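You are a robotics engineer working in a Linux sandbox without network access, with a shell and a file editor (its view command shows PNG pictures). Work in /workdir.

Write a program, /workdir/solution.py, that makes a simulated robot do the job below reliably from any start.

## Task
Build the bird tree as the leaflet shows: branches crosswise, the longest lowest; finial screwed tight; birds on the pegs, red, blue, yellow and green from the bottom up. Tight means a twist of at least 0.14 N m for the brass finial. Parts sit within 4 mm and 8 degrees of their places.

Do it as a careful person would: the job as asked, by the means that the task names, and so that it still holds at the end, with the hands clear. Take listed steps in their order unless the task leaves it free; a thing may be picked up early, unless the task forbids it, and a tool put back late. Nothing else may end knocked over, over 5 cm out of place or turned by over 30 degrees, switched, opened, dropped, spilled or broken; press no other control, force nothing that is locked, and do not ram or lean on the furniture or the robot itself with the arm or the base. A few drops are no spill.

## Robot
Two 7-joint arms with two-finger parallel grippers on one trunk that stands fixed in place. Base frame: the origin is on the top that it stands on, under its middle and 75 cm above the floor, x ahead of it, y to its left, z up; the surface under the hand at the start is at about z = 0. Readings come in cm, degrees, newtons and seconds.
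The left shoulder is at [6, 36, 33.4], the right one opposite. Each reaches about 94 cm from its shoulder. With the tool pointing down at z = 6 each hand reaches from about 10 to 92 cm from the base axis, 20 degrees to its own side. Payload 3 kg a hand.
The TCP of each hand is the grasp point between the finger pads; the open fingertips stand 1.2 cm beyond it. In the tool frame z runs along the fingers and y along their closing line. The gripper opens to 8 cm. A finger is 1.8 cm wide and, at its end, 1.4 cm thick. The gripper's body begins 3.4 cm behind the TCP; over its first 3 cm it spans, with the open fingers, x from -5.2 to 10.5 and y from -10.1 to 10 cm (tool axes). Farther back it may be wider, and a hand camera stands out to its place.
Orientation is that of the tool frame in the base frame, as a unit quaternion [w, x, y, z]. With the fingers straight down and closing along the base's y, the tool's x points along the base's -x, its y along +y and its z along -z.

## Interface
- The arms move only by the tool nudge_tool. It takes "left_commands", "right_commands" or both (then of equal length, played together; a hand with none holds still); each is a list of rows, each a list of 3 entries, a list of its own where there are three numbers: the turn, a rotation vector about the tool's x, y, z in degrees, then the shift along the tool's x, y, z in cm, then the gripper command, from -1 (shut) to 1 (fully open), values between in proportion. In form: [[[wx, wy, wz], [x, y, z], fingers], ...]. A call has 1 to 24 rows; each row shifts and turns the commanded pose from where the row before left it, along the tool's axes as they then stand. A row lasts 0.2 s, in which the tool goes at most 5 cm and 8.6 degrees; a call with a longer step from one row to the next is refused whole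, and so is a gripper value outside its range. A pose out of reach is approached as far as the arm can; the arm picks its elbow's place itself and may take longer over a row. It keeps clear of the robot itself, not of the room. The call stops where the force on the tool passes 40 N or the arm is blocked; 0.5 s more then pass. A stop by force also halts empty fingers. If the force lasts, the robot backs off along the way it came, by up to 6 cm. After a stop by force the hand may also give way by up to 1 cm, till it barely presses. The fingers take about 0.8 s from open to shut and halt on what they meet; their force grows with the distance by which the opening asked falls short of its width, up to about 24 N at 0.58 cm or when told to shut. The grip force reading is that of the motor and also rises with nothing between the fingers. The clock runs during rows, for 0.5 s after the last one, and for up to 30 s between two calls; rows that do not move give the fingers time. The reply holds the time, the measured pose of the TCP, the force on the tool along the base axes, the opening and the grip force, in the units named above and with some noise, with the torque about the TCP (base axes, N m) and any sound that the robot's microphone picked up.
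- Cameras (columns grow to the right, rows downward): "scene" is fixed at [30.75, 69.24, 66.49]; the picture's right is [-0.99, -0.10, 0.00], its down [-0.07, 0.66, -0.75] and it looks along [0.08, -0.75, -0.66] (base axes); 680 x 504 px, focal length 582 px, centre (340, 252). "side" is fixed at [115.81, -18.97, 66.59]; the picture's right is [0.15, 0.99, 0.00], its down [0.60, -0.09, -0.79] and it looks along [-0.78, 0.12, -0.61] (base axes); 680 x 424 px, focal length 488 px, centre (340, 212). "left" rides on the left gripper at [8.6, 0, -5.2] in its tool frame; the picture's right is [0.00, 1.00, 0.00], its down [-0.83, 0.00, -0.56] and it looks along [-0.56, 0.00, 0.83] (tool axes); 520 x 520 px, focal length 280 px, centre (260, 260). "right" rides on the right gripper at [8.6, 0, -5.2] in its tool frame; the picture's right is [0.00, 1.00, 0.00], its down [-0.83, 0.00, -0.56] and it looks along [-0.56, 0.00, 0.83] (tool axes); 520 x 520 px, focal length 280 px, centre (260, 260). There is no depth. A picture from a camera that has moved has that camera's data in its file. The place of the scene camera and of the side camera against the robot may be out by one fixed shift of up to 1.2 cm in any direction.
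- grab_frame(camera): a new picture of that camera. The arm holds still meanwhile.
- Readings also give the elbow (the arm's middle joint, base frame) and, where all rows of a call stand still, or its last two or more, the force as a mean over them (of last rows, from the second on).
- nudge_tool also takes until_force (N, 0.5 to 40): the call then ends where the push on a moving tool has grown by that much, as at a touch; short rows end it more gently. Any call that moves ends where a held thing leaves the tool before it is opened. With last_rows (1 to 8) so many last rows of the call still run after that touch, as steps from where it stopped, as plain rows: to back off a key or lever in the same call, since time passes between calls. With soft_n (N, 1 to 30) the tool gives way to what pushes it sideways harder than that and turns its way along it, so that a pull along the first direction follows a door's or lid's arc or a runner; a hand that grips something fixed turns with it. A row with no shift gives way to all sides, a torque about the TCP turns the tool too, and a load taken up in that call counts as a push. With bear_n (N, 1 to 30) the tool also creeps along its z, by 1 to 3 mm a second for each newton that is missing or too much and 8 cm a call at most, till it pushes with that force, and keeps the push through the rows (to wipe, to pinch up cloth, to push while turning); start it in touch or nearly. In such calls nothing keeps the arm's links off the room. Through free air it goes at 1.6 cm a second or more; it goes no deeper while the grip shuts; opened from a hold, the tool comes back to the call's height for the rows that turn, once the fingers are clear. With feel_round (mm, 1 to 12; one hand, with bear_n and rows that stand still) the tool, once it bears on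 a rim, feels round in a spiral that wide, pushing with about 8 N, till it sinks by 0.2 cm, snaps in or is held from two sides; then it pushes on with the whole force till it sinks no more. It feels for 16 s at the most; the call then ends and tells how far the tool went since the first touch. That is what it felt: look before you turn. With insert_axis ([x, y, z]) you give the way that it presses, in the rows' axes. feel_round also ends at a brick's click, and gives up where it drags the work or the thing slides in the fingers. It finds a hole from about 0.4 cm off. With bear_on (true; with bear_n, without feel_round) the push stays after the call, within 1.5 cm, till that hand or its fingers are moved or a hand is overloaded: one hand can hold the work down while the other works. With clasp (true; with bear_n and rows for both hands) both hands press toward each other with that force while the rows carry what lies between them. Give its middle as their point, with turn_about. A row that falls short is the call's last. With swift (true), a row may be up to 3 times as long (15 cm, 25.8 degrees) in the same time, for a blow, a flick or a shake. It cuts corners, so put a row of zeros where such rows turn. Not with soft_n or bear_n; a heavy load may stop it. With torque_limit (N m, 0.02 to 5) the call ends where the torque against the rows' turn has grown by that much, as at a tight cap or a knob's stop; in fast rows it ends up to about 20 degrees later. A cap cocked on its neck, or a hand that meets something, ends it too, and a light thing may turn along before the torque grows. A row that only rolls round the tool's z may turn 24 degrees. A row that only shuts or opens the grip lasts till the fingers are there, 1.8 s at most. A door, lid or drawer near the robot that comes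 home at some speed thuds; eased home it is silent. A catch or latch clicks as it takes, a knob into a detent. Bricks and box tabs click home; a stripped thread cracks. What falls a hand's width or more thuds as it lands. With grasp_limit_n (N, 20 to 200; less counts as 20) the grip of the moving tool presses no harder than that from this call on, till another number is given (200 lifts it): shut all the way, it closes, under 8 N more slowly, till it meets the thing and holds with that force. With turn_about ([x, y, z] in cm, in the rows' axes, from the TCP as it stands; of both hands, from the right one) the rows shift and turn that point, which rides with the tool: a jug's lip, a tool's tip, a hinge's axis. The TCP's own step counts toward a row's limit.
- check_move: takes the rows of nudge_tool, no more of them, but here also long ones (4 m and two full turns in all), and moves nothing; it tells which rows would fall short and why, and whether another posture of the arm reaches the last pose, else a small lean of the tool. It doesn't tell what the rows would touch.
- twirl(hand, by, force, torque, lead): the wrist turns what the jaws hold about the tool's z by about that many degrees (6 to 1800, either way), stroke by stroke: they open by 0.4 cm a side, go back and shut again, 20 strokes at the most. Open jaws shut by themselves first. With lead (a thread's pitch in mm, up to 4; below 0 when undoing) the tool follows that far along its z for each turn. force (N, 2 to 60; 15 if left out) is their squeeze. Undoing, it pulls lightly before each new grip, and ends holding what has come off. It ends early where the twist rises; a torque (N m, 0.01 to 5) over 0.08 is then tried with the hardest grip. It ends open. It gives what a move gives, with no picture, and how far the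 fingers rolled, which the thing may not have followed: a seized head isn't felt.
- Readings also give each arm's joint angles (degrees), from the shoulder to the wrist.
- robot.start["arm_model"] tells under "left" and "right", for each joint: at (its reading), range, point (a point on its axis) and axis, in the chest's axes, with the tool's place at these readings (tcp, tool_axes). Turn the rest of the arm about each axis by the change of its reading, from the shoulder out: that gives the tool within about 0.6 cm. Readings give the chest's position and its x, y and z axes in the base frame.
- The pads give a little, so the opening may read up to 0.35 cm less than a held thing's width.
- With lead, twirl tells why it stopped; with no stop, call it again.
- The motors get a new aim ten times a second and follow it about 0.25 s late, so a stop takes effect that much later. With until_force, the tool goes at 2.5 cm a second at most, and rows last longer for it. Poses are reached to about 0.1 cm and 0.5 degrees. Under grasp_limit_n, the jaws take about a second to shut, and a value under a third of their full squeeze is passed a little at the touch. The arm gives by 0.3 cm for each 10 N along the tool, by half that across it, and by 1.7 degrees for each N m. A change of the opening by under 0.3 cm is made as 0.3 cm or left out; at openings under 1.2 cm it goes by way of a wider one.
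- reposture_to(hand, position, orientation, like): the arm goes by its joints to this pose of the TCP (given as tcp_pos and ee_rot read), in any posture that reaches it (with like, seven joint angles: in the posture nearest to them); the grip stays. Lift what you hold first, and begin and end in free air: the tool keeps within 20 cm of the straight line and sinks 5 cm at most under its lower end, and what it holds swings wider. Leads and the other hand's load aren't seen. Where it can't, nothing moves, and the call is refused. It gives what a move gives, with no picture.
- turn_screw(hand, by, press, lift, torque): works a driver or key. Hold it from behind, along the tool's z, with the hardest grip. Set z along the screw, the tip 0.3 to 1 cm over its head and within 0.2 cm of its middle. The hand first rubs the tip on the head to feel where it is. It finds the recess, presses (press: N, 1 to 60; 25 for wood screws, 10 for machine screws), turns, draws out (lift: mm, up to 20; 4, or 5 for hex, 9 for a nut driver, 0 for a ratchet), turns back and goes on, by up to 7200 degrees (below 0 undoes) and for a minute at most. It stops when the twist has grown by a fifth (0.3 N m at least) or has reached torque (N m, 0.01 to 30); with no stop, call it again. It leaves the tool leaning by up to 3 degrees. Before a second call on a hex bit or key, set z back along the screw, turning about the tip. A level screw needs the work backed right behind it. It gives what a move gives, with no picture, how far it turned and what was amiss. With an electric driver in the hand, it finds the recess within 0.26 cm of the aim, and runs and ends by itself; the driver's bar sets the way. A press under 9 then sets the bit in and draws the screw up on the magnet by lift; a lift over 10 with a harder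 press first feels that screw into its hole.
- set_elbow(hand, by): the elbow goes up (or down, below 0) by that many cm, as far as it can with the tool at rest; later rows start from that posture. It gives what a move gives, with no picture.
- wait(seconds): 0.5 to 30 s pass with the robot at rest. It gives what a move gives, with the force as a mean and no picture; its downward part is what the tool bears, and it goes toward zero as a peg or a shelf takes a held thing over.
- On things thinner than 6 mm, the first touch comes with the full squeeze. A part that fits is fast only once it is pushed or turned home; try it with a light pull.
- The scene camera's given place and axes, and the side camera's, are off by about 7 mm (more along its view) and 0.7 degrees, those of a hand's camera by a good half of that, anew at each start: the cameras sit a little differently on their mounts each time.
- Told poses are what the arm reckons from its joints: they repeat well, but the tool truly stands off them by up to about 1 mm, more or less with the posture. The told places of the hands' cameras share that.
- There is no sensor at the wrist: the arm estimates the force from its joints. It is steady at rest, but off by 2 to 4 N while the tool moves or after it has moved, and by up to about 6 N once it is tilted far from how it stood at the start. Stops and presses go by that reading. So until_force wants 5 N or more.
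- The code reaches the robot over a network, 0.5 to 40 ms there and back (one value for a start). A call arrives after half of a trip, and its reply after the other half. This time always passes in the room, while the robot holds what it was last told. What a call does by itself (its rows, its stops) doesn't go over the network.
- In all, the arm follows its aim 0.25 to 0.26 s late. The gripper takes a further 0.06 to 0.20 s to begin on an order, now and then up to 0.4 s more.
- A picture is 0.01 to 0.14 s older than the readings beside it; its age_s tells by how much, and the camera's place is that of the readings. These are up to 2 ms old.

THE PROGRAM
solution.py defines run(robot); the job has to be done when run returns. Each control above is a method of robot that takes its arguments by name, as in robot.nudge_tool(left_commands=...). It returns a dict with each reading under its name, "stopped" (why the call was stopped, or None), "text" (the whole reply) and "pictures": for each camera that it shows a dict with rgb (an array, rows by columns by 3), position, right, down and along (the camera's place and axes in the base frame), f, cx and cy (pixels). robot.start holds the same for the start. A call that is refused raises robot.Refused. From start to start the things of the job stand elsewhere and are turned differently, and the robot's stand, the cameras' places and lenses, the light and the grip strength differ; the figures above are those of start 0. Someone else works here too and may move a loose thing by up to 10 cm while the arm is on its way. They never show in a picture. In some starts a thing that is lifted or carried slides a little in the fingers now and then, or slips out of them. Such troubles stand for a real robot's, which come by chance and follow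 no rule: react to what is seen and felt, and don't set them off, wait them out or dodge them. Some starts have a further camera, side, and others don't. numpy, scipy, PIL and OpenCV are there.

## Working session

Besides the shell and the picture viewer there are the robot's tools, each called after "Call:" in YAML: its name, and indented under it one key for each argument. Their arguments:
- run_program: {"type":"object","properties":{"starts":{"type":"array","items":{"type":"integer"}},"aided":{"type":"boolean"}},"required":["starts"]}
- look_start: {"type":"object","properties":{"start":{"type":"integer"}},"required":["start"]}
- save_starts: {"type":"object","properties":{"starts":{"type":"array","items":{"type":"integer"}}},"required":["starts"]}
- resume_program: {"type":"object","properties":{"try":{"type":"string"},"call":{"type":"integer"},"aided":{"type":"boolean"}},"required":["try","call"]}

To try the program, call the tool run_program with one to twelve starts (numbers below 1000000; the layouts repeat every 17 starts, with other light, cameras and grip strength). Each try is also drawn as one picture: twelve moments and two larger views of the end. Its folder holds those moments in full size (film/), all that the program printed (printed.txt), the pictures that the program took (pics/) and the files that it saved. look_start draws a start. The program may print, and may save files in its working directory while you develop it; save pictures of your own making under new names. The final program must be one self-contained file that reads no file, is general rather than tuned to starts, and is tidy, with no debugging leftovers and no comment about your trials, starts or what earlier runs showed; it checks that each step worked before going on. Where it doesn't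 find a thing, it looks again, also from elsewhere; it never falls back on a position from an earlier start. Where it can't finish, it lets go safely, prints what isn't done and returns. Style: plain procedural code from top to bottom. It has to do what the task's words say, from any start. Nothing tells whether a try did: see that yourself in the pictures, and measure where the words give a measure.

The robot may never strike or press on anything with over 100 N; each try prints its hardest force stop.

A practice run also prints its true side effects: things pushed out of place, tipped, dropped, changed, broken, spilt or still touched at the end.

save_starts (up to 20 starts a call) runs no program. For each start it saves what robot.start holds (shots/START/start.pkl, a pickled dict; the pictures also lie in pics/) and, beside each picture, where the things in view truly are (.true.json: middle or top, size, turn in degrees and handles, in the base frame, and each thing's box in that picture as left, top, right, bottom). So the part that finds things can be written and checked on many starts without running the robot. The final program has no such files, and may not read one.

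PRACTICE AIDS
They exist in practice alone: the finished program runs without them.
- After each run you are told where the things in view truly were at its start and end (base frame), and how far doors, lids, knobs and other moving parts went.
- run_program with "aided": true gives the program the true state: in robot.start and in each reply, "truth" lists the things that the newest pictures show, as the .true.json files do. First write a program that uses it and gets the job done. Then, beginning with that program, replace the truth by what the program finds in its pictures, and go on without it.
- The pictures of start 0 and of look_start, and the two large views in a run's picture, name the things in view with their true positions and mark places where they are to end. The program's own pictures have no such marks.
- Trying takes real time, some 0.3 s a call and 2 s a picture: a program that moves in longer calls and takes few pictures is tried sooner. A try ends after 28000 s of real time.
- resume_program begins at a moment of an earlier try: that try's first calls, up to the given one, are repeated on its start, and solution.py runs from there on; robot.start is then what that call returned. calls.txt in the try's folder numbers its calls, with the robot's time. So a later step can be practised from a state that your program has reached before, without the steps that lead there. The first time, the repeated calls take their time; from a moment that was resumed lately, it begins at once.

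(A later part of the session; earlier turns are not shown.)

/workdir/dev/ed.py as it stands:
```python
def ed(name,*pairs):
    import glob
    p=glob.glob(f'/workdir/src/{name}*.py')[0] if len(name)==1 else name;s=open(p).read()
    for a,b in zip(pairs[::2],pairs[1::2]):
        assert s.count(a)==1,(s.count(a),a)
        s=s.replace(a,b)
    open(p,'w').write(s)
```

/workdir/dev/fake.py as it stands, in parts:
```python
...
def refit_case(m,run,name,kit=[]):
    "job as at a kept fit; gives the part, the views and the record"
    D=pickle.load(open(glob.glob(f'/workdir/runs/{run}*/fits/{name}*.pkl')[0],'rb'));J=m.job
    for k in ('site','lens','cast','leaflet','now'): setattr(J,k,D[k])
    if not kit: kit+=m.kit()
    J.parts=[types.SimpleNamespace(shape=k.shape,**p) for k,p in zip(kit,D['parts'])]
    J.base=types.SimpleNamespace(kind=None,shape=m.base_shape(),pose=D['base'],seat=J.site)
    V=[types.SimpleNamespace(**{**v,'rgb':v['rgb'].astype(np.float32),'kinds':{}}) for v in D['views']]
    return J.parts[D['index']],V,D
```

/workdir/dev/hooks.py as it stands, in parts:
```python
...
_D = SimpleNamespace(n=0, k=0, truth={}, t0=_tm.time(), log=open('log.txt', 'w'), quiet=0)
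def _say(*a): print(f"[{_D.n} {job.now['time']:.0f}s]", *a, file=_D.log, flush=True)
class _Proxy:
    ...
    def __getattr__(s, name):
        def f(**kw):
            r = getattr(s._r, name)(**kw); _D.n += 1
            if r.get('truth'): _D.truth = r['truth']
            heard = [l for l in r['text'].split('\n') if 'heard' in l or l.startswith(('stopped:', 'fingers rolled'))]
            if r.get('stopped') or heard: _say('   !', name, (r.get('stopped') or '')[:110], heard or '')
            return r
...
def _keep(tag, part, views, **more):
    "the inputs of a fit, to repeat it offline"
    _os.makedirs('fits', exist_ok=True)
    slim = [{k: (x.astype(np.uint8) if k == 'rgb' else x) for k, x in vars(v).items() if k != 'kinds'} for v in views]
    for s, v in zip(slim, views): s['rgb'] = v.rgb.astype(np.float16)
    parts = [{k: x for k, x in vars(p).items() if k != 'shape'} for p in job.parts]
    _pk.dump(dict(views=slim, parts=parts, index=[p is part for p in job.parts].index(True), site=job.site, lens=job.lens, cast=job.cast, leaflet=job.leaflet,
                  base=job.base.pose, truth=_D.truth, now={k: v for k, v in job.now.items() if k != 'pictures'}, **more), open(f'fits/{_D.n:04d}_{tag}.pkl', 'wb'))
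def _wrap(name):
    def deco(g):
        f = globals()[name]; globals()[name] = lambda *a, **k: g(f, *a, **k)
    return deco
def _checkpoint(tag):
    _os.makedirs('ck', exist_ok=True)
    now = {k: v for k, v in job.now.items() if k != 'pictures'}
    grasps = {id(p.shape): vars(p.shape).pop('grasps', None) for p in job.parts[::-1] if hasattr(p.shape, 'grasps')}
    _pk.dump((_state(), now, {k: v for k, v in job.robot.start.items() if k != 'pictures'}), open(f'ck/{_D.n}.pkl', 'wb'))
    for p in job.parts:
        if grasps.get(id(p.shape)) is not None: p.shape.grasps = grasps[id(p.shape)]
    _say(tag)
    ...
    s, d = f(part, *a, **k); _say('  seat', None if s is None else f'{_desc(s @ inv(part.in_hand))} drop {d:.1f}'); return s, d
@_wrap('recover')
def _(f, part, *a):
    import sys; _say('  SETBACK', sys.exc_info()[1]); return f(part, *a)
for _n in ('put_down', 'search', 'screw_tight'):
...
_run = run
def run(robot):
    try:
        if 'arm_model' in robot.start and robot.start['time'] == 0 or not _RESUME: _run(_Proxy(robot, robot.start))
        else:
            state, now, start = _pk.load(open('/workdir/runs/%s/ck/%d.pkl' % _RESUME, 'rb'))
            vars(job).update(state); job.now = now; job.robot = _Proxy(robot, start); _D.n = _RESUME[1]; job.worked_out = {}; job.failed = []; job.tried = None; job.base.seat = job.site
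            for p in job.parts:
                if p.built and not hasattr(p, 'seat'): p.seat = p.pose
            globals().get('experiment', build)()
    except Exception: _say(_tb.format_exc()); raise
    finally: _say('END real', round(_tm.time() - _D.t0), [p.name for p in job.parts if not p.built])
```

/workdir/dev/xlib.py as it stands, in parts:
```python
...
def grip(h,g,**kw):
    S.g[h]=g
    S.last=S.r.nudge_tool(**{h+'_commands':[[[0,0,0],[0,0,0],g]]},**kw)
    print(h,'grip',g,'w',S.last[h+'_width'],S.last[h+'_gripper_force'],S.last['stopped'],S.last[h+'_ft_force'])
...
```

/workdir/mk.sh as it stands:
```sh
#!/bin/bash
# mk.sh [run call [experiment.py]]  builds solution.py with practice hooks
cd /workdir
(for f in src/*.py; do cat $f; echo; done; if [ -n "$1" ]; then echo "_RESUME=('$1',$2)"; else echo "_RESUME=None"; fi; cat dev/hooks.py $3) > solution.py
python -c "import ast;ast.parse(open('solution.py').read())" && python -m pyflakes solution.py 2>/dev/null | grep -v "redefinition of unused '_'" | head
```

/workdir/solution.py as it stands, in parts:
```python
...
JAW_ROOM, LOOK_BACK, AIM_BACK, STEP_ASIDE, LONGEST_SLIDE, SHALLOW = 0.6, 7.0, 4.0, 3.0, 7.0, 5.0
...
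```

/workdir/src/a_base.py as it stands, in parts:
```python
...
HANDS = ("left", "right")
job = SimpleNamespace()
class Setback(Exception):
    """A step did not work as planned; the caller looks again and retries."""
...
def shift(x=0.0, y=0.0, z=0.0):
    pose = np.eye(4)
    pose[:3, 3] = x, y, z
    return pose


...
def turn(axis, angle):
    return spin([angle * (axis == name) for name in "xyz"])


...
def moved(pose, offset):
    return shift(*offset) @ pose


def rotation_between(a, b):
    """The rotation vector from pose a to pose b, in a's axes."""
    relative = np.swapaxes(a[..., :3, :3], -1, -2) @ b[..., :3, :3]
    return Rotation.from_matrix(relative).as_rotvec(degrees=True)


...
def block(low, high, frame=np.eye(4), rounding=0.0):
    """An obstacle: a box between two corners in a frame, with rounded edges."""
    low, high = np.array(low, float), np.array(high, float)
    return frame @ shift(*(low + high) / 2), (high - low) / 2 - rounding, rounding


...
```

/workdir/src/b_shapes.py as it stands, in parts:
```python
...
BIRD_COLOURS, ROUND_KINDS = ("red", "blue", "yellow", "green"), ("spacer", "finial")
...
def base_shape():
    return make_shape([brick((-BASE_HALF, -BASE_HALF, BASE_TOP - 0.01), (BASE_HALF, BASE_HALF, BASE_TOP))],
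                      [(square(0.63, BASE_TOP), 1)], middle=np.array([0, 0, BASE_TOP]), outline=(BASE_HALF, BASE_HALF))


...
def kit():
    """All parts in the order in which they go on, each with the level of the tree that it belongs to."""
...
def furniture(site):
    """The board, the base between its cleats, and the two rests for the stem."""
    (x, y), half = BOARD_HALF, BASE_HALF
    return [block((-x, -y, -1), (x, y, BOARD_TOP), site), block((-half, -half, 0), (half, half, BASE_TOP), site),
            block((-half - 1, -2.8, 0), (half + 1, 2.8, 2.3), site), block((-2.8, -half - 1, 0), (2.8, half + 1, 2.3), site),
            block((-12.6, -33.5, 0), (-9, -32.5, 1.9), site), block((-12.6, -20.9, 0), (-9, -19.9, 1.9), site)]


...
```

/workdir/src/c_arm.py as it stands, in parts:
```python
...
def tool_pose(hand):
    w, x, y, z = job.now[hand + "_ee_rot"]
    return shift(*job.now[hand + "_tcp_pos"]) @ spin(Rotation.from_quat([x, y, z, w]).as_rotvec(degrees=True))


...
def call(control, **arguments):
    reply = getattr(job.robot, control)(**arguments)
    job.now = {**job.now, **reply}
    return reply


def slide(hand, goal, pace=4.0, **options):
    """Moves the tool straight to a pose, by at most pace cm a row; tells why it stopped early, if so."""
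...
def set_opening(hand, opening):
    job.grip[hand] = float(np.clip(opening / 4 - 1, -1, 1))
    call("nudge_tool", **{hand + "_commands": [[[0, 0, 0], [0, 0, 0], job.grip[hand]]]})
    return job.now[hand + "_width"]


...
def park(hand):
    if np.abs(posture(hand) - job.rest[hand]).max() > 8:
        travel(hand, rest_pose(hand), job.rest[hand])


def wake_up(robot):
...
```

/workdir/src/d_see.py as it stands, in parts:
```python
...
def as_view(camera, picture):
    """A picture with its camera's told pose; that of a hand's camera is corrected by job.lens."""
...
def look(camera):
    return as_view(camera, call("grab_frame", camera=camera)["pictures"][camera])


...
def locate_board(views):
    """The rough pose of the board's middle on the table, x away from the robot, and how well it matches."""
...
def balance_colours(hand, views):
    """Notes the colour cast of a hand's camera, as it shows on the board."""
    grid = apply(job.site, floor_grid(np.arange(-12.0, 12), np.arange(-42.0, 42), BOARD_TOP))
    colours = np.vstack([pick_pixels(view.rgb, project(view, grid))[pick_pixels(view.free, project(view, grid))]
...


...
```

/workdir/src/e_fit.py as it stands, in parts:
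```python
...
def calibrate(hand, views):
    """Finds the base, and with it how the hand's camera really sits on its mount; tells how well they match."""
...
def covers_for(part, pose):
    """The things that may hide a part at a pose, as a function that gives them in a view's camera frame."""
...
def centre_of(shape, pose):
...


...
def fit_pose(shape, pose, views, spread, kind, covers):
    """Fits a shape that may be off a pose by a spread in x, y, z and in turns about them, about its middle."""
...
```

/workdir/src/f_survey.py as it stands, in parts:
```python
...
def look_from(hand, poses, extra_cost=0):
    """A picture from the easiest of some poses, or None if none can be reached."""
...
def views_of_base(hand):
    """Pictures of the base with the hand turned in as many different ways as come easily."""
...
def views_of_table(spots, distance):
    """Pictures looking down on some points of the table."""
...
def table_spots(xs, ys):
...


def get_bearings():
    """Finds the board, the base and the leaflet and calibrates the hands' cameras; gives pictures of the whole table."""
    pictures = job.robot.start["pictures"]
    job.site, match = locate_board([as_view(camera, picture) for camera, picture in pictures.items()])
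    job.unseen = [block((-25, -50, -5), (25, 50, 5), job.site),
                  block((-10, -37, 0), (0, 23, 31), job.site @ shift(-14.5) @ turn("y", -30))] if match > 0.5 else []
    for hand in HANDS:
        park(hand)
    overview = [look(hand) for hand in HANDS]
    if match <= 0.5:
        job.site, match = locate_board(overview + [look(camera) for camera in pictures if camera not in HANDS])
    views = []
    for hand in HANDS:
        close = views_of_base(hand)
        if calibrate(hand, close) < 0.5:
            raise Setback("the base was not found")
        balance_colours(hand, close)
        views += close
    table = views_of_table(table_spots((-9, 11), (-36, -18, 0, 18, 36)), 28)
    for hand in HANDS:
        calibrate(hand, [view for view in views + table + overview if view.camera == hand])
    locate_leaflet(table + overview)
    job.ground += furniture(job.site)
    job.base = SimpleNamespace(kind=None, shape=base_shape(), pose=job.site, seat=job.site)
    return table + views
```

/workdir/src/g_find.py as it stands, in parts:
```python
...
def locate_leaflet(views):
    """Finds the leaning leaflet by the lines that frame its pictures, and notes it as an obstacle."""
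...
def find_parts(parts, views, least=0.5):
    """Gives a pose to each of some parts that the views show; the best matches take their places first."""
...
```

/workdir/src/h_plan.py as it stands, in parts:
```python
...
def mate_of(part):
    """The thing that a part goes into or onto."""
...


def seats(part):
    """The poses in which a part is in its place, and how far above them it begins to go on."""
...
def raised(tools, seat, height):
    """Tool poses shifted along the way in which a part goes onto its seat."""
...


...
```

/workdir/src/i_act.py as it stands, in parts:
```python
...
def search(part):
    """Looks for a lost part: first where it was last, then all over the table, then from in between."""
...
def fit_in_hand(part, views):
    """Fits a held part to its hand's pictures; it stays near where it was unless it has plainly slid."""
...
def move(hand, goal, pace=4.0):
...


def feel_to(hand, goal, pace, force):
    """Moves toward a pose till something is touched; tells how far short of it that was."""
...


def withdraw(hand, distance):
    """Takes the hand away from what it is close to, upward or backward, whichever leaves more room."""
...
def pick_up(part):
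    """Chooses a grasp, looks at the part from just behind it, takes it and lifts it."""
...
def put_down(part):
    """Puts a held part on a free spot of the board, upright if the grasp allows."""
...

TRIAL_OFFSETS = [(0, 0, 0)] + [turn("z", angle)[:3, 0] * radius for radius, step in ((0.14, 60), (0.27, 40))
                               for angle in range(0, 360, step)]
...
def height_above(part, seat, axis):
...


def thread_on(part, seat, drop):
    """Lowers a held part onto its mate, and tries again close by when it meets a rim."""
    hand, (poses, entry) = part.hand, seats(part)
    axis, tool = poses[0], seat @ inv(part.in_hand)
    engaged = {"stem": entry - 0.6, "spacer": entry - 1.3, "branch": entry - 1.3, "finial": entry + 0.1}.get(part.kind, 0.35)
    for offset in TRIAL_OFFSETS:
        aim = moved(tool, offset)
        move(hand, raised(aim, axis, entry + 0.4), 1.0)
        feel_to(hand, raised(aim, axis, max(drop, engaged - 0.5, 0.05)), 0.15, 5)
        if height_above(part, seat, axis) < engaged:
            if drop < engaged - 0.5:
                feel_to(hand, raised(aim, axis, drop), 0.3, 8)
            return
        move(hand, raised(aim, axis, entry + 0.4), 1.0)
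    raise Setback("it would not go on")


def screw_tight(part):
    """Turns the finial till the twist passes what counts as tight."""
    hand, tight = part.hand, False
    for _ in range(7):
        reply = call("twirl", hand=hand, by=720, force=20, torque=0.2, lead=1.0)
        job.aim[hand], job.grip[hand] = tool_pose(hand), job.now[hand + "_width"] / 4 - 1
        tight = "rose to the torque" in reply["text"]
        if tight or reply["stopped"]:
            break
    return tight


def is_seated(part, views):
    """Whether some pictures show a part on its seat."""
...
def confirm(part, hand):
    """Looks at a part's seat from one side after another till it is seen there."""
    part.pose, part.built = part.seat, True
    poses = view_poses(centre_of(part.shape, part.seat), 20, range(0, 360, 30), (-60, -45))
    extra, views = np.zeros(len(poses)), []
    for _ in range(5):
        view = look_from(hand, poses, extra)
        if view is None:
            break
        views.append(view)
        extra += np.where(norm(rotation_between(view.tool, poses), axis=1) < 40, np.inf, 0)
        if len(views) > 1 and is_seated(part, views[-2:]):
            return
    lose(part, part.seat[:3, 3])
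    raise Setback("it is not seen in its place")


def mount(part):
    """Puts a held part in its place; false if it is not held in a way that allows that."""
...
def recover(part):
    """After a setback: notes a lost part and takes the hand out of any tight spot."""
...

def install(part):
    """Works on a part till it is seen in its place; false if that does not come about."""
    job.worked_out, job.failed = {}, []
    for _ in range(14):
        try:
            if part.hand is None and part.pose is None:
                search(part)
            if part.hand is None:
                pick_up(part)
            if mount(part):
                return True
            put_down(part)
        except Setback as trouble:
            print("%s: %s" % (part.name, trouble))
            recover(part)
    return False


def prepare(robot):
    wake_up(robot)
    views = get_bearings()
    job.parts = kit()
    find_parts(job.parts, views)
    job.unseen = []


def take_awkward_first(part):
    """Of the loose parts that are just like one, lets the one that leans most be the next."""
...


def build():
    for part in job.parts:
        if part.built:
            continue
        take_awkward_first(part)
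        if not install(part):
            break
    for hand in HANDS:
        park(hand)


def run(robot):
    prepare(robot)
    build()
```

```bash
cd /workdir/dev && cat > /tmp/p1.py <<'EOF'
from ed import ed
ed('i',
'''def thread_on(part, seat, drop):
    """Lowers a held part onto its mate, and tries again close by when it meets a rim."""
    hand, (poses, entry) = part.hand, seats(part)
    axis, tool = poses[0], seat @ inv(part.in_hand)
    engaged = {"stem": entry - 0.6, "spacer": entry - 1.3, "branch": entry - 1.3, "finial": entry + 0.1}.get(part.kind, 0.35)
    for offset in TRIAL_OFFSETS:
        aim = moved(tool, offset)
        move(hand, raised(aim, axis, entry + 0.4), 1.0)
        feel_to(hand, raised(aim, axis, max(drop, engaged - 0.5, 0.05)), 0.15, 5)
        if height_above(part, seat, axis) < engaged:
            if drop < engaged - 0.5:
                feel_to(hand, raised(aim, axis, drop), 0.3, 8)
            return
        move(hand, raised(aim, axis, entry + 0.4), 1.0)
    raise Setback("it would not go on")


def screw_tight(part):
    """Turns the finial till the twist passes what counts as tight."""
    hand, tight = part.hand, False
    for _ in range(7):
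        reply = call("twirl", hand=hand, by=720, force=20, torque=0.2, lead=1.0)
        job.aim[hand], job.grip[hand] = tool_pose(hand), job.now[hand + "_width"] / 4 - 1
        tight = "rose to the torque" in reply["text"]
        if tight or reply["stopped"]:
            break
    return tight
''',
'''def has_turned(part, view):
    """Whether a held part has plainly given way in the fingers; only then is its new place noted."""
    before = part.in_hand
    quality = fit_in_hand(part, [view])
    twist = rotation_between(before, part.in_hand)[:2 if part.kind in ROUND_KINDS else 3]
    slid = norm(centre_of(part.shape, part.in_hand) - centre_of(part.shape, before))
    if quality > 0.45 and (norm(twist) > 9 or slid > 0.55):
        return True
    part.in_hand = before
    return False


def branch_sag(bird, seat, view):
    """How far a lowered bird has pushed its branch down, which it does when it misses the peg."""
    branch = mate_of(bird)
    pose = fit_pose(branch.shape, branch.pose, [view], (0.03, 0.03, 0.03, 2.5, 2.5, 0.7), "branch", covers_for(branch, branch.pose))[0]
    return (seat - pose @ inv(branch.pose) @ seat)[2, 3]


def thread_on(part, seat, drop):
    """Lowers a held part onto its mate, and tries again close by when it meets a rim."""
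    hand, (poses, entry) = part.hand, seats(part)
    axis, tool = poses[0], seat @ inv(part.in_hand)
    engaged = {"stem": entry - 0.6, "spacer": entry - 1.3, "branch": entry - 1.3, "finial": entry + 0.1}.get(part.kind, 0.35)
    for offset in TRIAL_OFFSETS:
        aim = moved(tool, offset)
        move(hand, raised(aim, axis, entry + 0.4), 1.0)
        feel_to(hand, raised(aim, axis, max(drop, engaged - 0.5, 0.05)), 0.15, 5)
        low, view = height_above(part, seat, axis) < engaged, look(hand)
        turned = has_turned(part, view)
        if low and not turned and (part.kind not in BIRD_COLOURS or branch_sag(part, seat, view) < 0.45):
            if drop < engaged - 0.5:
                feel_to(hand, raised(aim, axis, drop), 0.3, 8)
            return
        move(hand, raised(aim, axis, entry + (1.5 if turned else 0.4)), 1.0)
        if turned:
            raise Setback("it has turned in the fingers")
    raise Setback("it would not go on")


def twirl(hand, by, **options):
    """Turns the finial along its thread; tells why that ended early, if so."""
    stopped = call("twirl", hand=hand, by=by, force=20, lead=np.sign(by) * THREAD_PITCH, **options)["stopped"]
    job.aim[hand], job.grip[hand] = tool_pose(hand), job.now[hand + "_width"] / 4 - 1
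    return stopped or ""


def screw_tight(part):
    """Turns the finial till it is far down its thread and tight; if that fails, takes it off again."""
    hand, top = part.hand, tool_pose(part.hand)[2, 3]
    for strokes in range(1, 6):
        stopped = twirl(hand, 720, torque=TIGHT_TWIST)
        if stopped:
            break
    if "rose to the torque" in stopped and top - tool_pose(hand)[2, 3] > 0.35:
        return
    for _ in range(strokes + 1):
        if twirl(hand, -720):
            break
    set_opening(hand, 0)
    withdraw(hand, 3)
    raise Setback("it did not screw down tight")
''',
'''TRIAL_OFFSETS =''', '''THREAD_PITCH, TIGHT_TWIST = 1.0, 0.2
TRIAL_OFFSETS =''',
'''    for _ in range(5):
        view = look_from(hand, poses, extra)
        if view is None:
            break
        views.append(view)
        extra += np.where(norm(rotation_between(view.tool, poses), axis=1) < 40, np.inf, 0)
        if len(views) > 1 and is_seated(part, views[-2:]):
            return
''','''    for hand in [hand] * 4 + [HANDS[hand == "left"]] * 3:
        view = look_from(hand, poses, extra)
        if view is not None:
            views.append(view)
            extra += np.where(norm(rotation_between(view.tool, poses), axis=1) < 40, np.inf, 0)
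            if len(views) > 1 and is_seated(part, views[-2:]):
                return
''',
'''def install(part):
    """Works on a part till it is seen in its place; false if that does not come about."""
    job.worked_out, job.failed = {}, []
    for _ in range(14):
        try:
            if part.hand is None and part.pose is None:
                search(part)
            if part.hand is None:
                pick_up(part)
            if mount(part):
                return True
            put_down(part)
        except Setback as trouble:
            print("%s: %s" % (part.name, trouble))
            recover(part)
    return False


def prepare(robot):
    wake_up(robot)
    views = get_bearings()
    job.parts = kit()
    find_parts(job.parts, views)
    job.unseen = []
''','''def install(part):
    """Works on a part till it is seen in its place."""
    job.worked_out, job.failed, troubled = {}, [], False
    for _ in range(16):
        try:
            if troubled:
                recover(part)
            troubled = False
            if part.hand is None and part.pose is None:
                search(part)
            if part.hand is None:
                pick_up(part)
            if mount(part):
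                return
            put_down(part)
        except Setback as trouble:
            print("%s: %s" % (part.name, trouble))
            troubled = True
    raise Setback("the %s could not be put on" % part.name)


def prepare():
    views = get_bearings()
    job.parts = kit()
    find_parts(job.parts, views)
    job.unseen = []
''',
'''def build():
    for part in job.parts:
        if part.built:
            continue
        take_awkward_first(part)
        if not install(part):
            break
    for hand in HANDS:
        park(hand)


def run(robot):
    prepare(robot)
    build()
''','''def look_over():
    """Looks at every bird again; one that has come off no longer counts as built."""
    for part in job.parts:
        if part.kind in BIRD_COLOURS:
            try:
                confirm(part, job.moving)
            except Setback as trouble:
                print("%s: %s" % (part.name, trouble))


def build():
    for _ in range(3):
        for part in job.parts:
            if not part.built:
                take_awkward_first(part)
                install(part)
        look_over()
        if all(part.built for part in job.parts):
            return


def clear_away(hand):
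    """Sets down what a hand still holds, if need be right below it, and takes the arm to its rest."""
    for part in [part for part in job.parts if part.hand == hand]:
        try:
            put_down(part)
        except Setback:
            slide(hand, shift(z=-job.aim[hand][2, 3]) @ job.aim[hand], 0.5, until_force=5)
            set_opening(hand, part.width + 1.5)
            part.hand, part.pose = None, job.aim[hand] @ part.in_hand
            withdraw(hand, LOOK_BACK)
    park(hand)


def run(robot):
    wake_up(robot)
    try:
        prepare()
        build()
    except Setback as trouble:
        print("Giving up: %s." % trouble)
    for hand in sorted(HANDS, key=lambda hand: hand != job.moving):
        try:
            clear_away(hand)
        except Setback as trouble:
            print("The %s arm stays where it is: %s." % (hand, trouble))
    missing = [part.name for part in job.parts if not part.built] if job.parts else ["the whole tree"]
    print("Not done: %s." % ", ".join(missing) if missing else "The bird tree is built.")
''')
s=open('../src/f_survey.py').read()
s=s[:s.index('def get_bearings')]+'''def find_base():
    """Finds the board, then the base on it, and calibrates the hands' cameras there; gives far and close pictures."""
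    overview = [as_view(camera, picture) for camera, picture in job.robot.start["pictures"].items()]
    for attempt in range(3):
        job.site, match = locate_board(overview)
        job.unseen = [block((-25, -50, -5), (25, 50, 5), job.site),
                      block((-10, -37, 0), (0, 23, 31), job.site @ shift(-14.5) @ turn("y", -30))] if match > 0.5 else []
        for hand in HANDS:
            park(hand)
        overview = [look(camera) for camera in job.robot.start["pictures"] if camera in HANDS or attempt or match <= 0.5]
        if match > 0.5 or attempt:
            close = {}
            for hand in HANDS:
                job.lens[hand], close[hand] = np.eye(4), views_of_base(hand)
                if calibrate(hand, close[hand]) < 0.5:
                    break
                balance_colours(hand, close[hand])
            else:
                return [view for view in overview if view.camera in HANDS], close["left"] + close["right"]
            overview += sum(close.values(), [])
    raise Setback("the base was not found")


def get_bearings():
    """Finds the base and the leaflet; gives pictures of the whole table."""
    overview, close = find_base()
    table = views_of_table(table_spots((-9, 11), (-36, -18, 0, 18, 36)), 28)
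    for hand in HANDS:
        calibrate(hand, [view for view in close + table + overview if view.camera == hand])
    locate_leaflet(table + overview)
    job.ground += furniture(job.site)
    job.base = SimpleNamespace(kind=None, shape=base_shape(), pose=job.site, seat=job.site)
    return table + close
'''
open('../src/f_survey.py','w').write(s)
ed('hooks.py',
"s['rgb'] = v.rgb.astype(np.float16)","s['rgb'] = cv2.imencode('.png', np.clip(np.rint(v.rgb), 0, 255).astype(np.uint8))[1]",
"            if r.get('stopped') or heard:","            if name == 'twirl': _say('   twirl', kw['by'], r['text'][:60], '|', r.get('stopped'), tool_pose(kw['hand'])[2, 3].round(2), r[kw['hand'] + '_tcp_pos'], r[kw['hand'] + '_width'])\n            if r.get('stopped') or heard:",
"@_wrap('recover')\ndef _(f, part, *a):\n    import sys; _say('  SETBACK', sys.exc_info()[1]); return f(part, *a)",
"""_print = print
def print(*a, **k):
    _print(*a, **k)
    if 'file' not in k: _say('  SETBACK', *a)
@_wrap('branch_sag')
def _(f, part, seat, view):
    _keep('sag', part, [view], seat=seat); r = f(part, seat, view); _say(f'  sag {r:.2f}'); return r
@_wrap('look_over')
def _(f):
    _checkpoint('=== look over'); return f()""",
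"_say('END real', round(_tm.time() - _D.t0),","_say('END real', round(_tm.time() - _D.t0), 'cpu', round(_tm.process_time()), 'MB', __import__('resource').getrusage(0).ru_maxrss // 1024,",
"            globals().get('experiment', build)()","            g = globals(); g['wake_up'] = lambda r: None; g['prepare'] = lambda: None\n            g['experiment']() if 'experiment' in g else _run(None)")
ed('fake.py',"    V=[types.SimpleNamespace(**{**v,'rgb':v['rgb'].astype(np.float32),'kinds':{}}) for v in D['views']]\n    return J.parts",
"    V=[types.SimpleNamespace(**{**v,'rgb':(v['rgb'] if v['rgb'].ndim==3 else cv2.imdecode(v['rgb'],1)).astype(np.float32),'kinds':{}}) for v in D['views']]\n    return J.parts")
EOF
PYTHONPATH=. python /tmp/p1.py && cd .. && ./mk.sh && env | grep -i thread; python -c "
import numpy; numpy.show_config()" | grep -i -E "name|thread" | head; python -c "import threadpoolctl" 
```

```text
      "name": "gcc",
      "name": "cython",
      "name": "gcc",
      "name": "scipy-openblas",
      "openblas configuration": "OpenBLAS 0.3.30  USE64BITINT DYNAMIC_ARCH NO_AFFINITY Haswell MAX_THREADS=64",
      "name": "scipy-openblas",
      "openblas configuration": "OpenBLAS 0.3.30  USE64BITINT DYNAMIC_ARCH NO_AFFINITY Haswell MAX_THREADS=64",
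numpy/__config__.py:155: UserWarning: Install `pyyaml` for better output
  warnings.warn("Install `pyyaml` for better output", stacklevel=1)
Traceback (most recent call last):
  File "<string>", line 1, in <module>
    import threadpoolctl
ModuleNotFoundError: No module named 'threadpoolctl'
```

Call:
run_program:
  starts: [17,19,20,21,23,24,27,31]
  aided: true

```text
start 17: the program ran to its end; ended at 1772 s after 1250 calls; force stops 0; side effects: none; picture: runs/015_start17/film.png
truly, at the start (base frame, cm): square tree stem middle [53.5, -29.9, 2.5], turned -32.0 degrees; wooden spacer middle [48.6, 14.7, 1.4], turned -45.0 degrees; perching bird middle [26.1, 0.2, 3.1], turned 110.0 degrees; perching bird middle [22.8, 14.8, 3.1], turned 160.0 degrees; perching bird middle [9.6, 15.9, 3.1], turned 112.0 degrees; wooden spacer middle [33.2, 20.4, 2.8], turned -52.0 degrees; long branch middle [59.3, -20.7, 2.2], turned 135.0 degrees; perching bird middle [24.4, 5.9, 3.1], turned 134.0 degrees; longest branch middle [59.4, -28.3, 2.2], turned 135.0 degrees; wooden spacer middle [18.2, 25.0, 2.8], turned 161.0 degrees; perching bird middle [33.9, 12.1, 3.1], turned 51.0 degrees; perching bird middle [5.7, 11.4, 1.9], turned -58.0 degrees; perching bird middle [17.0, 9.3, 3.1], turned 124.0 degrees; wooden spacer middle [25.4, 31.3, 2.8], turned 140.0 degrees; shortest branch middle [58.2, 2.7, 1.0], turned 128.0 degrees; perching bird middle [31.8, 6.1, 3.1], turned 74.0 degrees
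truly, at the end (base frame, cm): square tree stem middle [42.0, -3.2, 11.8], turned 134.0 degrees; wooden spacer middle [42.1, -3.2, 5.6], turned -143.0 degrees; perching bird middle [34.5, 3.8, 10.0], turned 137.0 degrees; perching bird middle [49.0, -10.8, 10.0], turned 135.0 degrees; perching bird middle [48.1, 2.6, 14.2], turned 135.0 degrees; wooden spacer middle [42.1, -3.2, 9.8], turned -6.0 degrees; long branch middle [42.0, -3.2, 12.3], turned -136.0 degrees; perching bird middle [35.5, -9.6, 14.2], turned 136.0 degrees; longest branch middle [42.1, -3.2, 8.1], turned 135.0 degrees; wooden spacer middle [42.0, -3.1, 18.1], turned 57.0 degrees; perching bird middle [37.4, 1.1, 18.4], turned 135.0 degrees; perching bird middle [46.1, -8.1, 18.4], turned 134.0 degrees; perching bird middle [45.1, -0.1, 22.6], turned 134.0 degrees; wooden spacer middle [42.1, -3.2, 14.0], turned 94.0 degrees; shortest branch middle [42.0, -3.2, 20.7], turned -136.0 degrees; perching bird middle [38.3, -6.7, 22.6], turned 134.0 degrees
spacer 3: it would not go on
spacer 3: it would not go on
spacer 3: it would not go on
spacer 3: a move was refused: it found no way there; nothing moved
spacer 3: it would not go on
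spacer 3: it would not go on
spacer 3: it would not go on
spacer 3: it would not go on
spacer 3: a move was refused: it found no way there; nothing moved
spacer 3: a move was refused: it found no way there; nothing moved
spacer 3: it has turned in the fingers
first red bird: a move was refused: it found no way there; nothing moved
first red bird: it has turned in the fingers
second red bird: a move was refused: it found no way there; nothing moved
second red bird: a move was refused: it found no way there; nothing moved
first blue bird: there is no room to take it
The bird tree is built.

start 19: the program ran to its end; ended at 1245 s after 752 calls; force stops 0; side effects: none; picture: runs/015_start19/film.png
truly, at the start (base frame, cm): square tree stem middle [41.7, -44.0, 2.5], turned -87.0 degrees; wooden spacer middle [59.5, -1.9, 2.8], turned -103.0 degrees; perching bird middle [34.2, 4.4, 1.1], turned 93.0 degrees; perching bird middle [51.6, 9.3, 3.1], turned 115.0 degrees; perching bird middle [70.6, 15.2, 1.1], turned -107.0 degrees; wooden spacer middle [64.6, 6.0, 2.8], turned -10.0 degrees; long branch middle [52.3, -41.5, 2.2], turned 90.0 degrees; perching bird middle [48.6, 2.2, 3.1], turned -8.0 degrees; longest branch middle [47.0, -47.0, 2.2], turned 90.0 degrees; wooden spacer middle [39.8, 21.9, 2.8], turned -14.0 degrees; perching bird middle [69.4, -3.7, 1.9], turned -17.0 degrees; perching bird middle [50.1, 19.2, 3.1], turned 134.0 degrees; perching bird middle [37.6, 8.1, 1.9], turned -165.0 degrees; wooden spacer middle [44.1, 11.7, 2.8], turned 26.0 degrees; shortest branch middle [67.8, -40.4, 1.9], turned -169.0 degrees; perching bird middle [61.9, -11.6, 3.1], turned -107.0 degrees
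truly, at the end (base frame, cm): wooden spacer middle [52.5, -17.0, 5.6], turned -157.0 degrees; perching bird middle [51.9, -27.4, 10.0], turned 90.0 degrees; perching bird middle [52.2, -6.8, 10.0], turned 91.0 degrees; perching bird middle [60.9, -17.2, 14.2], turned 89.0 degrees; wooden spacer middle [52.5, -17.0, 14.0], turned -72.0 degrees; long branch middle [52.5, -17.0, 12.3], turned 179.0 degrees; perching bird middle [43.3, -16.9, 14.2], turned 88.0 degrees; longest branch middle [52.5, -17.0, 8.1], turned -91.0 degrees; wooden spacer middle [52.5, -17.0, 18.1], turned -46.0 degrees; perching bird middle [52.0, -23.4, 18.4], turned 92.0 degrees; perching bird middle [52.2, -10.6, 18.4], turned 90.0 degrees; perching bird middle [56.9, -17.1, 22.6], turned 90.0 degrees; wooden spacer middle [52.5, -17.1, 9.8], turned -54.0 degrees; shortest branch middle [52.6, -17.1, 20.7], turned 180.0 degrees; perching bird middle [47.4, -17.0, 22.6], turned 89.0 degrees; short branch middle [52.5, -17.0, 16.5], turned -91.0 degrees
spacer 1: stopped in row 3 (right hand): the held thing left the tool; the commanded pose is now the measured one
15 cm branch: the jaws did not close on it as they should
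15 cm branch: it lies otherwise than it did
first red bird: it is not where it was
second green bird: the hand met something on its way
The bird tree is built.

start 20: the program ran to its end; ended at 1097 s after 644 calls; force stops 0; side effects: none; picture: runs/015_start20/film.png
truly, at the start (base frame, cm): square tree stem middle [41.7, -44.0, 2.5], turned -102.0 degrees; wooden spacer middle [58.6, -2.9, 2.8], turned -91.0 degrees; perching bird middle [70.0, 4.1, 1.9], turned -9.0 degrees; perching bird middle [51.6, 9.3, 3.1], turned 115.0 degrees; perching bird middle [43.9, 24.7, 3.1], turned -55.0 degrees; wooden spacer middle [65.5, -13.0, 2.8], turned -151.0 degrees; long branch middle [52.3, -41.5, 2.2], turned 90.0 degrees; perching bird middle [69.2, -5.6, 1.9], turned -74.0 degrees; longest branch middle [47.0, -47.0, 2.2], turned 90.0 degrees; wooden spacer middle [55.2, 23.7, 2.8], turned -8.0 degrees; perching bird middle [59.3, 4.9, 3.1], turned -147.0 degrees; perching bird middle [57.3, 17.3, 3.1], turned 31.0 degrees; perching bird middle [35.0, 6.0, 1.1], turned 126.0 degrees; wooden spacer middle [37.1, 18.2, 2.1], turned -146.0 degrees; shortest branch middle [65.6, -20.2, 2.2], turned -25.0 degrees; perching bird middle [68.7, 9.2, 1.9], turned 101.0 degrees
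truly, at the end (base frame, cm): square tree stem middle [52.5, -17.0, 11.8], turned -91.0 degrees; wooden spacer middle [52.5, -17.1, 14.0], turned -90.0 degrees; perching bird middle [51.8, -27.3, 10.0], turned 90.0 degrees; perching bird middle [52.4, -6.7, 10.0], turned 90.0 degrees; perching bird middle [60.8, -17.1, 14.2], turned 90.0 degrees; wooden spacer middle [52.5, -17.0, 18.1], turned -87.0 degrees; long branch middle [52.5, -17.0, 12.3], turned 0.0 degrees; perching bird middle [43.4, -17.0, 14.2], turned 91.0 degrees; longest branch middle [52.5, -17.0, 8.1], turned -91.0 degrees; wooden spacer middle [52.5, -17.0, 9.8], turned 24.0 degrees; perching bird middle [52.3, -10.7, 18.4], turned 89.0 degrees; perching bird middle [52.0, -23.5, 18.4], turned 91.0 degrees; perching bird middle [47.4, -16.9, 22.6], turned 92.0 degrees; wooden spacer middle [52.5, -17.0, 5.6], turned -44.0 degrees; shortest branch middle [52.6, -17.0, 20.7], turned -1.0 degrees; perching bird middle [57.0, -17.1, 22.6], turned 91.0 degrees
second red bird: it has turned in the fingers
first green bird: it is out of the right arm's reach
The bird tree is built.

start 21: the program ran to its end; ended at 1010 s after 629 calls; force stops 0; side effects: none; picture: runs/015_start21/film.png
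truly, at the start (base frame, cm): square tree stem middle [41.7, -44.0, 2.5], turned -83.0 degrees; wooden spacer middle [69.2, -9.5, 1.6], turned -99.0 degrees; perching bird middle [50.2, -1.1, 3.1], turned 39.0 degrees; perching bird middle [51.6, 9.3, 3.1], turned 115.0 degrees; perching bird middle [39.8, 15.0, 3.1], turned 39.0 degrees; wooden spacer middle [64.4, 5.1, 2.8], turned 4.0 degrees; long branch middle [52.3, -41.5, 2.2], turned 90.0 degrees; perching bird middle [55.9, 3.4, 3.1], turned 133.0 degrees; longest branch middle [47.0, -47.0, 2.2], turned 90.0 degrees; wooden spacer middle [68.1, 11.3, 1.6], turned 130.0 degrees; perching bird middle [41.9, 0.6, 3.1], turned 133.0 degrees; perching bird middle [57.9, 21.1, 3.1], turned 81.0 degrees; perching bird middle [34.2, 10.9, 1.9], turned -139.0 degrees; wooden spacer middle [49.1, 22.6, 2.8], turned 157.0 degrees; shortest branch middle [68.7, -23.0, 1.0], turned -100.0 degrees; perching bird middle [60.7, -2.6, 3.1], turned -31.0 degrees
truly, at the end (base frame, cm): square tree stem middle [52.5, -17.0, 11.8], turned -92.0 degrees; wooden spacer middle [52.6, -17.0, 9.8], turned -42.0 degrees; perching bird middle [52.1, -6.7, 10.0], turned 90.0 degrees; perching bird middle [52.0, -27.3, 10.0], turned 91.0 degrees; perching bird middle [43.3, -16.8, 14.2], turned 89.0 degrees; wooden spacer middle [52.5, -17.0, 18.1], turned 0.0 degrees; long branch middle [52.5, -17.0, 12.3], turned 179.0 degrees; perching bird middle [60.9, -17.3, 14.2], turned 91.0 degrees; longest branch middle [52.5, -17.0, 8.1], turned -90.0 degrees; wooden spacer middle [52.6, -17.0, 14.0], turned 156.0 degrees; perching bird middle [52.0, -23.3, 18.4], turned 90.0 degrees; perching bird middle [52.3, -10.7, 18.4],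 turned 89.0 degrees; perching bird middle [56.9, -17.2, 22.6], turned 89.0 degrees; wooden spacer middle [52.5, -17.0, 5.6], turned 66.0 degrees; shortest branch middle [52.5, -17.0, 20.7], turned -2.0 degrees; perching bird middle [47.4, -16.9, 22.6], turned 89.0 degrees
spacer 3: the jaws did not close on it as they should
spacer 3: it lies otherwise than it did
finial: it is out of the right arm's reach
finial: it is out of the right arm's reach
finial: it is out of the left arm's reach
finial: it is out of the left arm's reach
The bird tree is built.

start 23: the program ran to its end; ended at 2231 s after 1408 calls; force stops 51, the hardest at 50 N; side effects: none; picture: runs/015_start23/film.png
truly, at the start (base frame, cm): square tree stem middle [41.7, -44.0, 2.5], turned -79.0 degrees; wooden spacer middle [68.5, -0.6, 1.6], turned 52.0 degrees; perching bird middle [61.3, -3.9, 3.1], turned 3.0 degrees; perching bird middle [51.6, 9.3, 3.1], turned 115.0 degrees; perching bird middle [40.5, 24.7, 3.1], turned -91.0 degrees; wooden spacer middle [58.4, 6.8, 2.8], turned -101.0 degrees; long branch middle [52.3, -41.5, 2.2], turned 90.0 degrees; perching bird middle [51.6, 2.9, 3.1], turned 103.0 degrees; longest branch middle [47.0, -47.0, 2.2], turned 90.0 degrees; wooden spacer middle [44.9, 19.1, 2.8], turned -84.0 degrees; perching bird middle [42.3, 4.7, 3.1], turned 69.0 degrees; perching bird middle [46.1, 12.5, 3.1], turned -161.0 degrees; perching bird middle [36.1, 10.3, 1.9], turned -178.0 degrees; wooden spacer middle [51.1, 22.0, 2.8], turned -3.0 degrees; shortest branch middle [65.2, -40.7, 2.2], turned -80.0 degrees; perching bird middle [69.7, -10.6, 1.6], turned 111.0 degrees
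truly, at the end (base frame, cm): square tree stem middle [52.6, -16.6, 12.1], turned 90.0 degrees; wooden spacer middle [52.7, -16.1, 18.5], turned -135.0 degrees; perching bird middle [61.3, -3.9, 3.1], turned 3.0 degrees; perching bird middle [51.6, 9.3, 3.1], turned 115.0 degrees; perching bird middle [40.5, 24.7, 3.1], turned -91.0 degrees; wooden spacer middle [52.6, -16.5, 14.3], turned 109.0 degrees; long branch middle [52.6, -16.6, 12.7], turned 180.0 degrees; perching bird middle [51.6, 2.9, 3.1], turned 103.0 degrees; longest branch middle [52.6, -16.9, 8.5], turned 90.0 degrees; wooden spacer middle [52.6, -17.1, 5.9], turned -1.0 degrees; perching bird middle [42.3, 4.7, 3.1], turned 69.0 degrees; perching bird middle [46.1, 12.5, 3.1], turned -161.0 degrees; perching bird middle [36.1, 10.3, 1.9], turned -178.0 degrees; wooden spacer middle [52.6, -16.8, 10.1], turned -149.0 degrees; shortest branch middle [52.7, -16.0, 21.0], turned 180.0 degrees; perching bird middle [69.7, -10.6, 1.6], turned 111.0 degrees
23 cm branch: the jaws did not close on it as they should
finial: it did not screw down tight
finial: it would not go on
finial: it would not go on
finial: it would not go on
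finial: it would not go on
finial: stopped in row 2 (right hand): the force on the tool passed its limit at 40 N (the readings are from after the stop); the commanded pose is now the measured one
finial: it did not screw down tight
finial: it was not found
finial: it was not found
finial: it was not found
finial: it was not found
finial: it was not found
finial: it was not found
finial: it was not found
finial: it was not found
finial: it was not found
Giving up: the finial could not be put on.
Not done: finial, first red bird, second red bird, first blue bird, second blue bird, first yellow bird, second yellow bird, first green bird, second green bird.

start 24: the program ran to its end; ended at 1147 s after 672 calls; force stops 0; side effects: none; picture: runs/015_start24/film.png
truly, at the start (base frame, cm): square tree stem middle [41.7, -44.0, 2.5], turned -95.0 degrees; wooden spacer middle [60.4, 4.8, 2.8], turned 113.0 degrees; perching bird middle [69.4, 7.0, 1.9], turned -51.0 degrees; perching bird middle [49.6, 9.0, 3.1], turned -99.0 degrees; perching bird middle [64.3, 23.3, 3.1], turned 165.0 degrees; wooden spacer middle [69.3, -10.0, 1.6], turned 86.0 degrees; long branch middle [52.3, -41.5, 2.2], turned 90.0 degrees; perching bird middle [60.6, -0.6, 3.1], turned -130.0 degrees; longest branch middle [47.0, -47.0, 2.2], turned 90.0 degrees; wooden spacer middle [55.1, 21.9, 2.8], turned -160.0 degrees; perching bird middle [36.7, 4.5, 1.9], turned 168.0 degrees; perching bird middle [57.4, 11.6, 3.1], turned 61.0 degrees; perching bird middle [34.0, 8.1, 1.7], turned -64.0 degrees; wooden spacer middle [44.3, 23.1, 2.8], turned 105.0 degrees; shortest branch middle [68.5, -37.9, 1.6], turned -64.0 degrees; perching bird middle [51.8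, -3.1, 3.1], turned 29.0 degrees
truly, at the end (base frame, cm): square tree stem middle [52.5, -17.0, 11.8], turned 180.0 degrees; wooden spacer middle [52.5, -17.1, 14.0], turned 85.0 degrees; perching bird middle [52.3, -6.7, 10.0], turned 92.0 degrees; perching bird middle [51.9, -27.3, 10.0], turned 90.0 degrees; perching bird middle [60.8, -17.1, 14.2], turned 91.0 degrees; wooden spacer middle [52.5, -17.1, 18.1], turned 137.0 degrees; long branch middle [52.5, -17.0, 12.3], turned -1.0 degrees; perching bird middle [43.3, -16.9, 14.2], turned 90.0 degrees; longest branch middle [52.5, -17.0, 8.1], turned -91.0 degrees; wooden spacer middle [52.5, -17.0, 5.6], turned 135.0 degrees; perching bird middle [52.1, -10.7, 18.4], turned 90.0 degrees; perching bird middle [52.1, -23.5, 18.4], turned 90.0 degrees; perching bird middle [56.9, -17.1, 22.6], turned 91.0 degrees; wooden spacer middle [52.5, -17.0, 9.8], turned 132.0 degrees; shortest branch middle [52.5, -17.1, 20.7], turned 0.0 degrees; perching bird middle [47.3, -17.2, 22.6], turned 90.0 degrees
20 cm branch: no free way for the right arm
20 cm branch: no free way for the right arm
20 cm branch: no free way for the right arm
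20 cm branch: no free way for the right arm
20 cm branch: no free way for the right arm
20 cm branch: no free way for the right arm
The bird tree is built.

start 27: the program ran to its end; ended at 1161 s after 723 calls; force stops 1, the hardest at 40 N; side effects: none; picture: runs/015_start27/film.png
truly, at the start (base frame, cm): square tree stem middle [41.7, -44.0, 2.5], turned -93.0 degrees; wooden spacer middle [69.8, 5.1, 1.4], turned -79.0 degrees; perching bird middle [62.0, -1.0, 3.1], turned -25.0 degrees; perching bird middle [35.3, 17.8, 1.9], turned -65.0 degrees; perching bird middle [60.8, 12.2, 3.1], turned -146.0 degrees; wooden spacer middle [62.9, -12.5, 2.8], turned 11.0 degrees; long branch middle [52.3, -41.5, 2.2], turned 90.0 degrees; perching bird middle [47.1, 3.6, 3.1], turned 90.0 degrees; longest branch middle [47.0, -47.0, 2.2], turned 90.0 degrees; wooden spacer middle [67.5, 17.3, 1.6], turned -94.0 degrees; perching bird middle [70.2, 10.0, 1.1], turned -132.0 degrees; perching bird middle [54.3, 19.3, 3.1], turned -148.0 degrees; perching bird middle [49.9, 10.7, 3.1], turned 2.0 degrees; wooden spacer middle [46.9, 24.8, 2.8], turned 108.0 degrees; shortest branch middle [67.7, -45.1, 1.4], turned -91.0 degrees; perching bird middle [69.5, -4.8, 1.9], turned 65.0 degrees
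truly, at the end (base frame, cm): square tree stem middle [52.5, -17.0, 11.8], turned 89.0 degrees; wooden spacer middle [52.5, -17.0, 5.6], turned -69.0 degrees; perching bird middle [52.2, -6.7, 10.0], turned 90.0 degrees; perching bird middle [52.0, -27.3, 10.0], turned 90.0 degrees; perching bird middle [43.2, -16.7, 14.2], turned 90.0 degrees; wooden spacer middle [52.5, -17.0, 9.8], turned 70.0 degrees; long branch middle [52.4, -17.0, 12.3], turned 178.0 degrees; perching bird middle [60.8, -17.2, 14.2], turned 89.0 degrees; longest branch middle [52.5, -17.0, 8.1], turned -91.0 degrees; wooden spacer middle [52.4, -17.0, 18.1], turned -159.0 degrees; perching bird middle [51.8, -23.4, 18.4], turned 88.0 degrees; perching bird middle [52.2, -10.6, 18.4], turned 90.0 degrees; perching bird middle [47.3, -16.9, 22.6], turned 90.0 degrees; wooden spacer middle [52.5, -17.0, 14.0], turned 44.0 degrees; shortest branch middle [52.4, -17.0, 20.7], turned -1.0 degrees; perching bird middle [56.7, -17.1, 22.6], turned 91.0 degrees
stem: it would not go on
spacer 2: it is out of the right arm's reach
12 cm branch: a move was refused: it found no way there; nothing moved
12 cm branch: a move was refused: it found no way there; nothing moved
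second red bird: a move was refused: it found no way there; nothing moved
second red bird: a move was refused: it found no way there; nothing moved
The bird tree is built.

start 31: the program ran to its end; ended at 1892 s after 1525 calls; force stops 0; side effects: none; picture: runs/015_start31/film.png
truly, at the start (base frame, cm): square tree stem middle [41.7, -44.0, 2.5], turned -102.0 degrees; wooden spacer middle [59.4, -3.7, 2.8], turned -9.0 degrees; perching bird middle [45.8, -0.9, 3.1], turned 85.0 degrees; perching bird middle [52.1, 7.3, 3.1], turned -45.0 degrees; perching bird middle [49.5, 21.6, 3.1], turned 121.0 degrees; wooden spacer middle [63.8, 7.3, 2.8], turned 98.0 degrees; long branch middle [52.3, -41.5, 2.2], turned 90.0 degrees; perching bird middle [70.2, -3.2, 1.9], turned -140.0 degrees; longest branch middle [47.0, -47.0, 2.2], turned 90.0 degrees; wooden spacer middle [63.4, 17.5, 2.8], turned -11.0 degrees; perching bird middle [70.8, 2.5, 1.9], turned -75.0 degrees; perching bird middle [56.4, 19.7, 3.1], turned -127.0 degrees; perching bird middle [33.0, 7.0, 1.6], turned -83.0 degrees; wooden spacer middle [62.8, 24.6, 2.8], turned 155.0 degrees; shortest branch middle [65.3, -30.7, 2.2], turned -59.0 degrees; perching bird middle [71.1, -13.7, 1.6], turned 97.0 degrees
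truly, at the end (base frame, cm): square tree stem middle [52.5, -17.0, 11.8], turned -90.0 degrees; wooden spacer middle [52.5, -17.0, 5.6], turned -66.0 degrees; perching bird middle [45.8, -0.9, 3.1], turned 85.0 degrees; perching bird middle [52.1, 7.3, 3.1], turned -45.0 degrees; perching bird middle [49.5, 21.6, 3.1], turned 121.0 degrees; wooden spacer middle [63.8, 7.3, 2.8], turned 99.0 degrees; long branch middle [52.3, -41.5, 2.2], turned 90.0 degrees; perching bird middle [70.2, -3.2, 1.9], turned -140.0 degrees; longest branch middle [53.4, -44.5, 3.2], turned 108.0 degrees; wooden spacer middle [63.4, 17.5, 2.8], turned -11.0 degrees; perching bird middle [70.8, 2.5, 1.9], turned -75.0 degrees; perching bird middle [56.4, 19.7, 3.1], turned -127.0 degrees; perching bird middle [33.0, 7.0, 1.6], turned -83.0 degrees; wooden spacer middle [62.8, 24.6, 2.8], turned 155.0 degrees; shortest branch middle [65.3, -30.7, 2.2], turned -59.0 degrees; perching bird middle [71.1, -13.7, 1.6], turned 97.0 degrees
stem: it would not go on
stem: it would not go on
stem: it would not go on
stem: it would not go on
23 cm branch: stopped (right hand): the held thing left the tool; the commanded pose is now the measured one
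23 cm branch: it was not found
23 cm branch: it was not found
23 cm branch: it was not found
23 cm branch: it was not found
23 cm branch: it was not found
23 cm branch: it was not found
23 cm branch: it was not found
23 cm branch: it was not found
23 cm branch: it was not found
23 cm branch: it was not found
23 cm branch: it was not found
23 cm branch: it was not found
23 cm branch: it was not found
23 cm branch: it was not found
23 cm branch: it was not found
Giving up: the 23 cm branch could not be put on.
Not done: 23 cm branch, spacer 2, 20 cm branch, spacer 3, 15 cm branch, spacer 4, 12 cm branch, finial, first red bird, second red bird, first blue bird, second blue bird, first yellow bird, second yellow bird, first green bird, second green bird.
```

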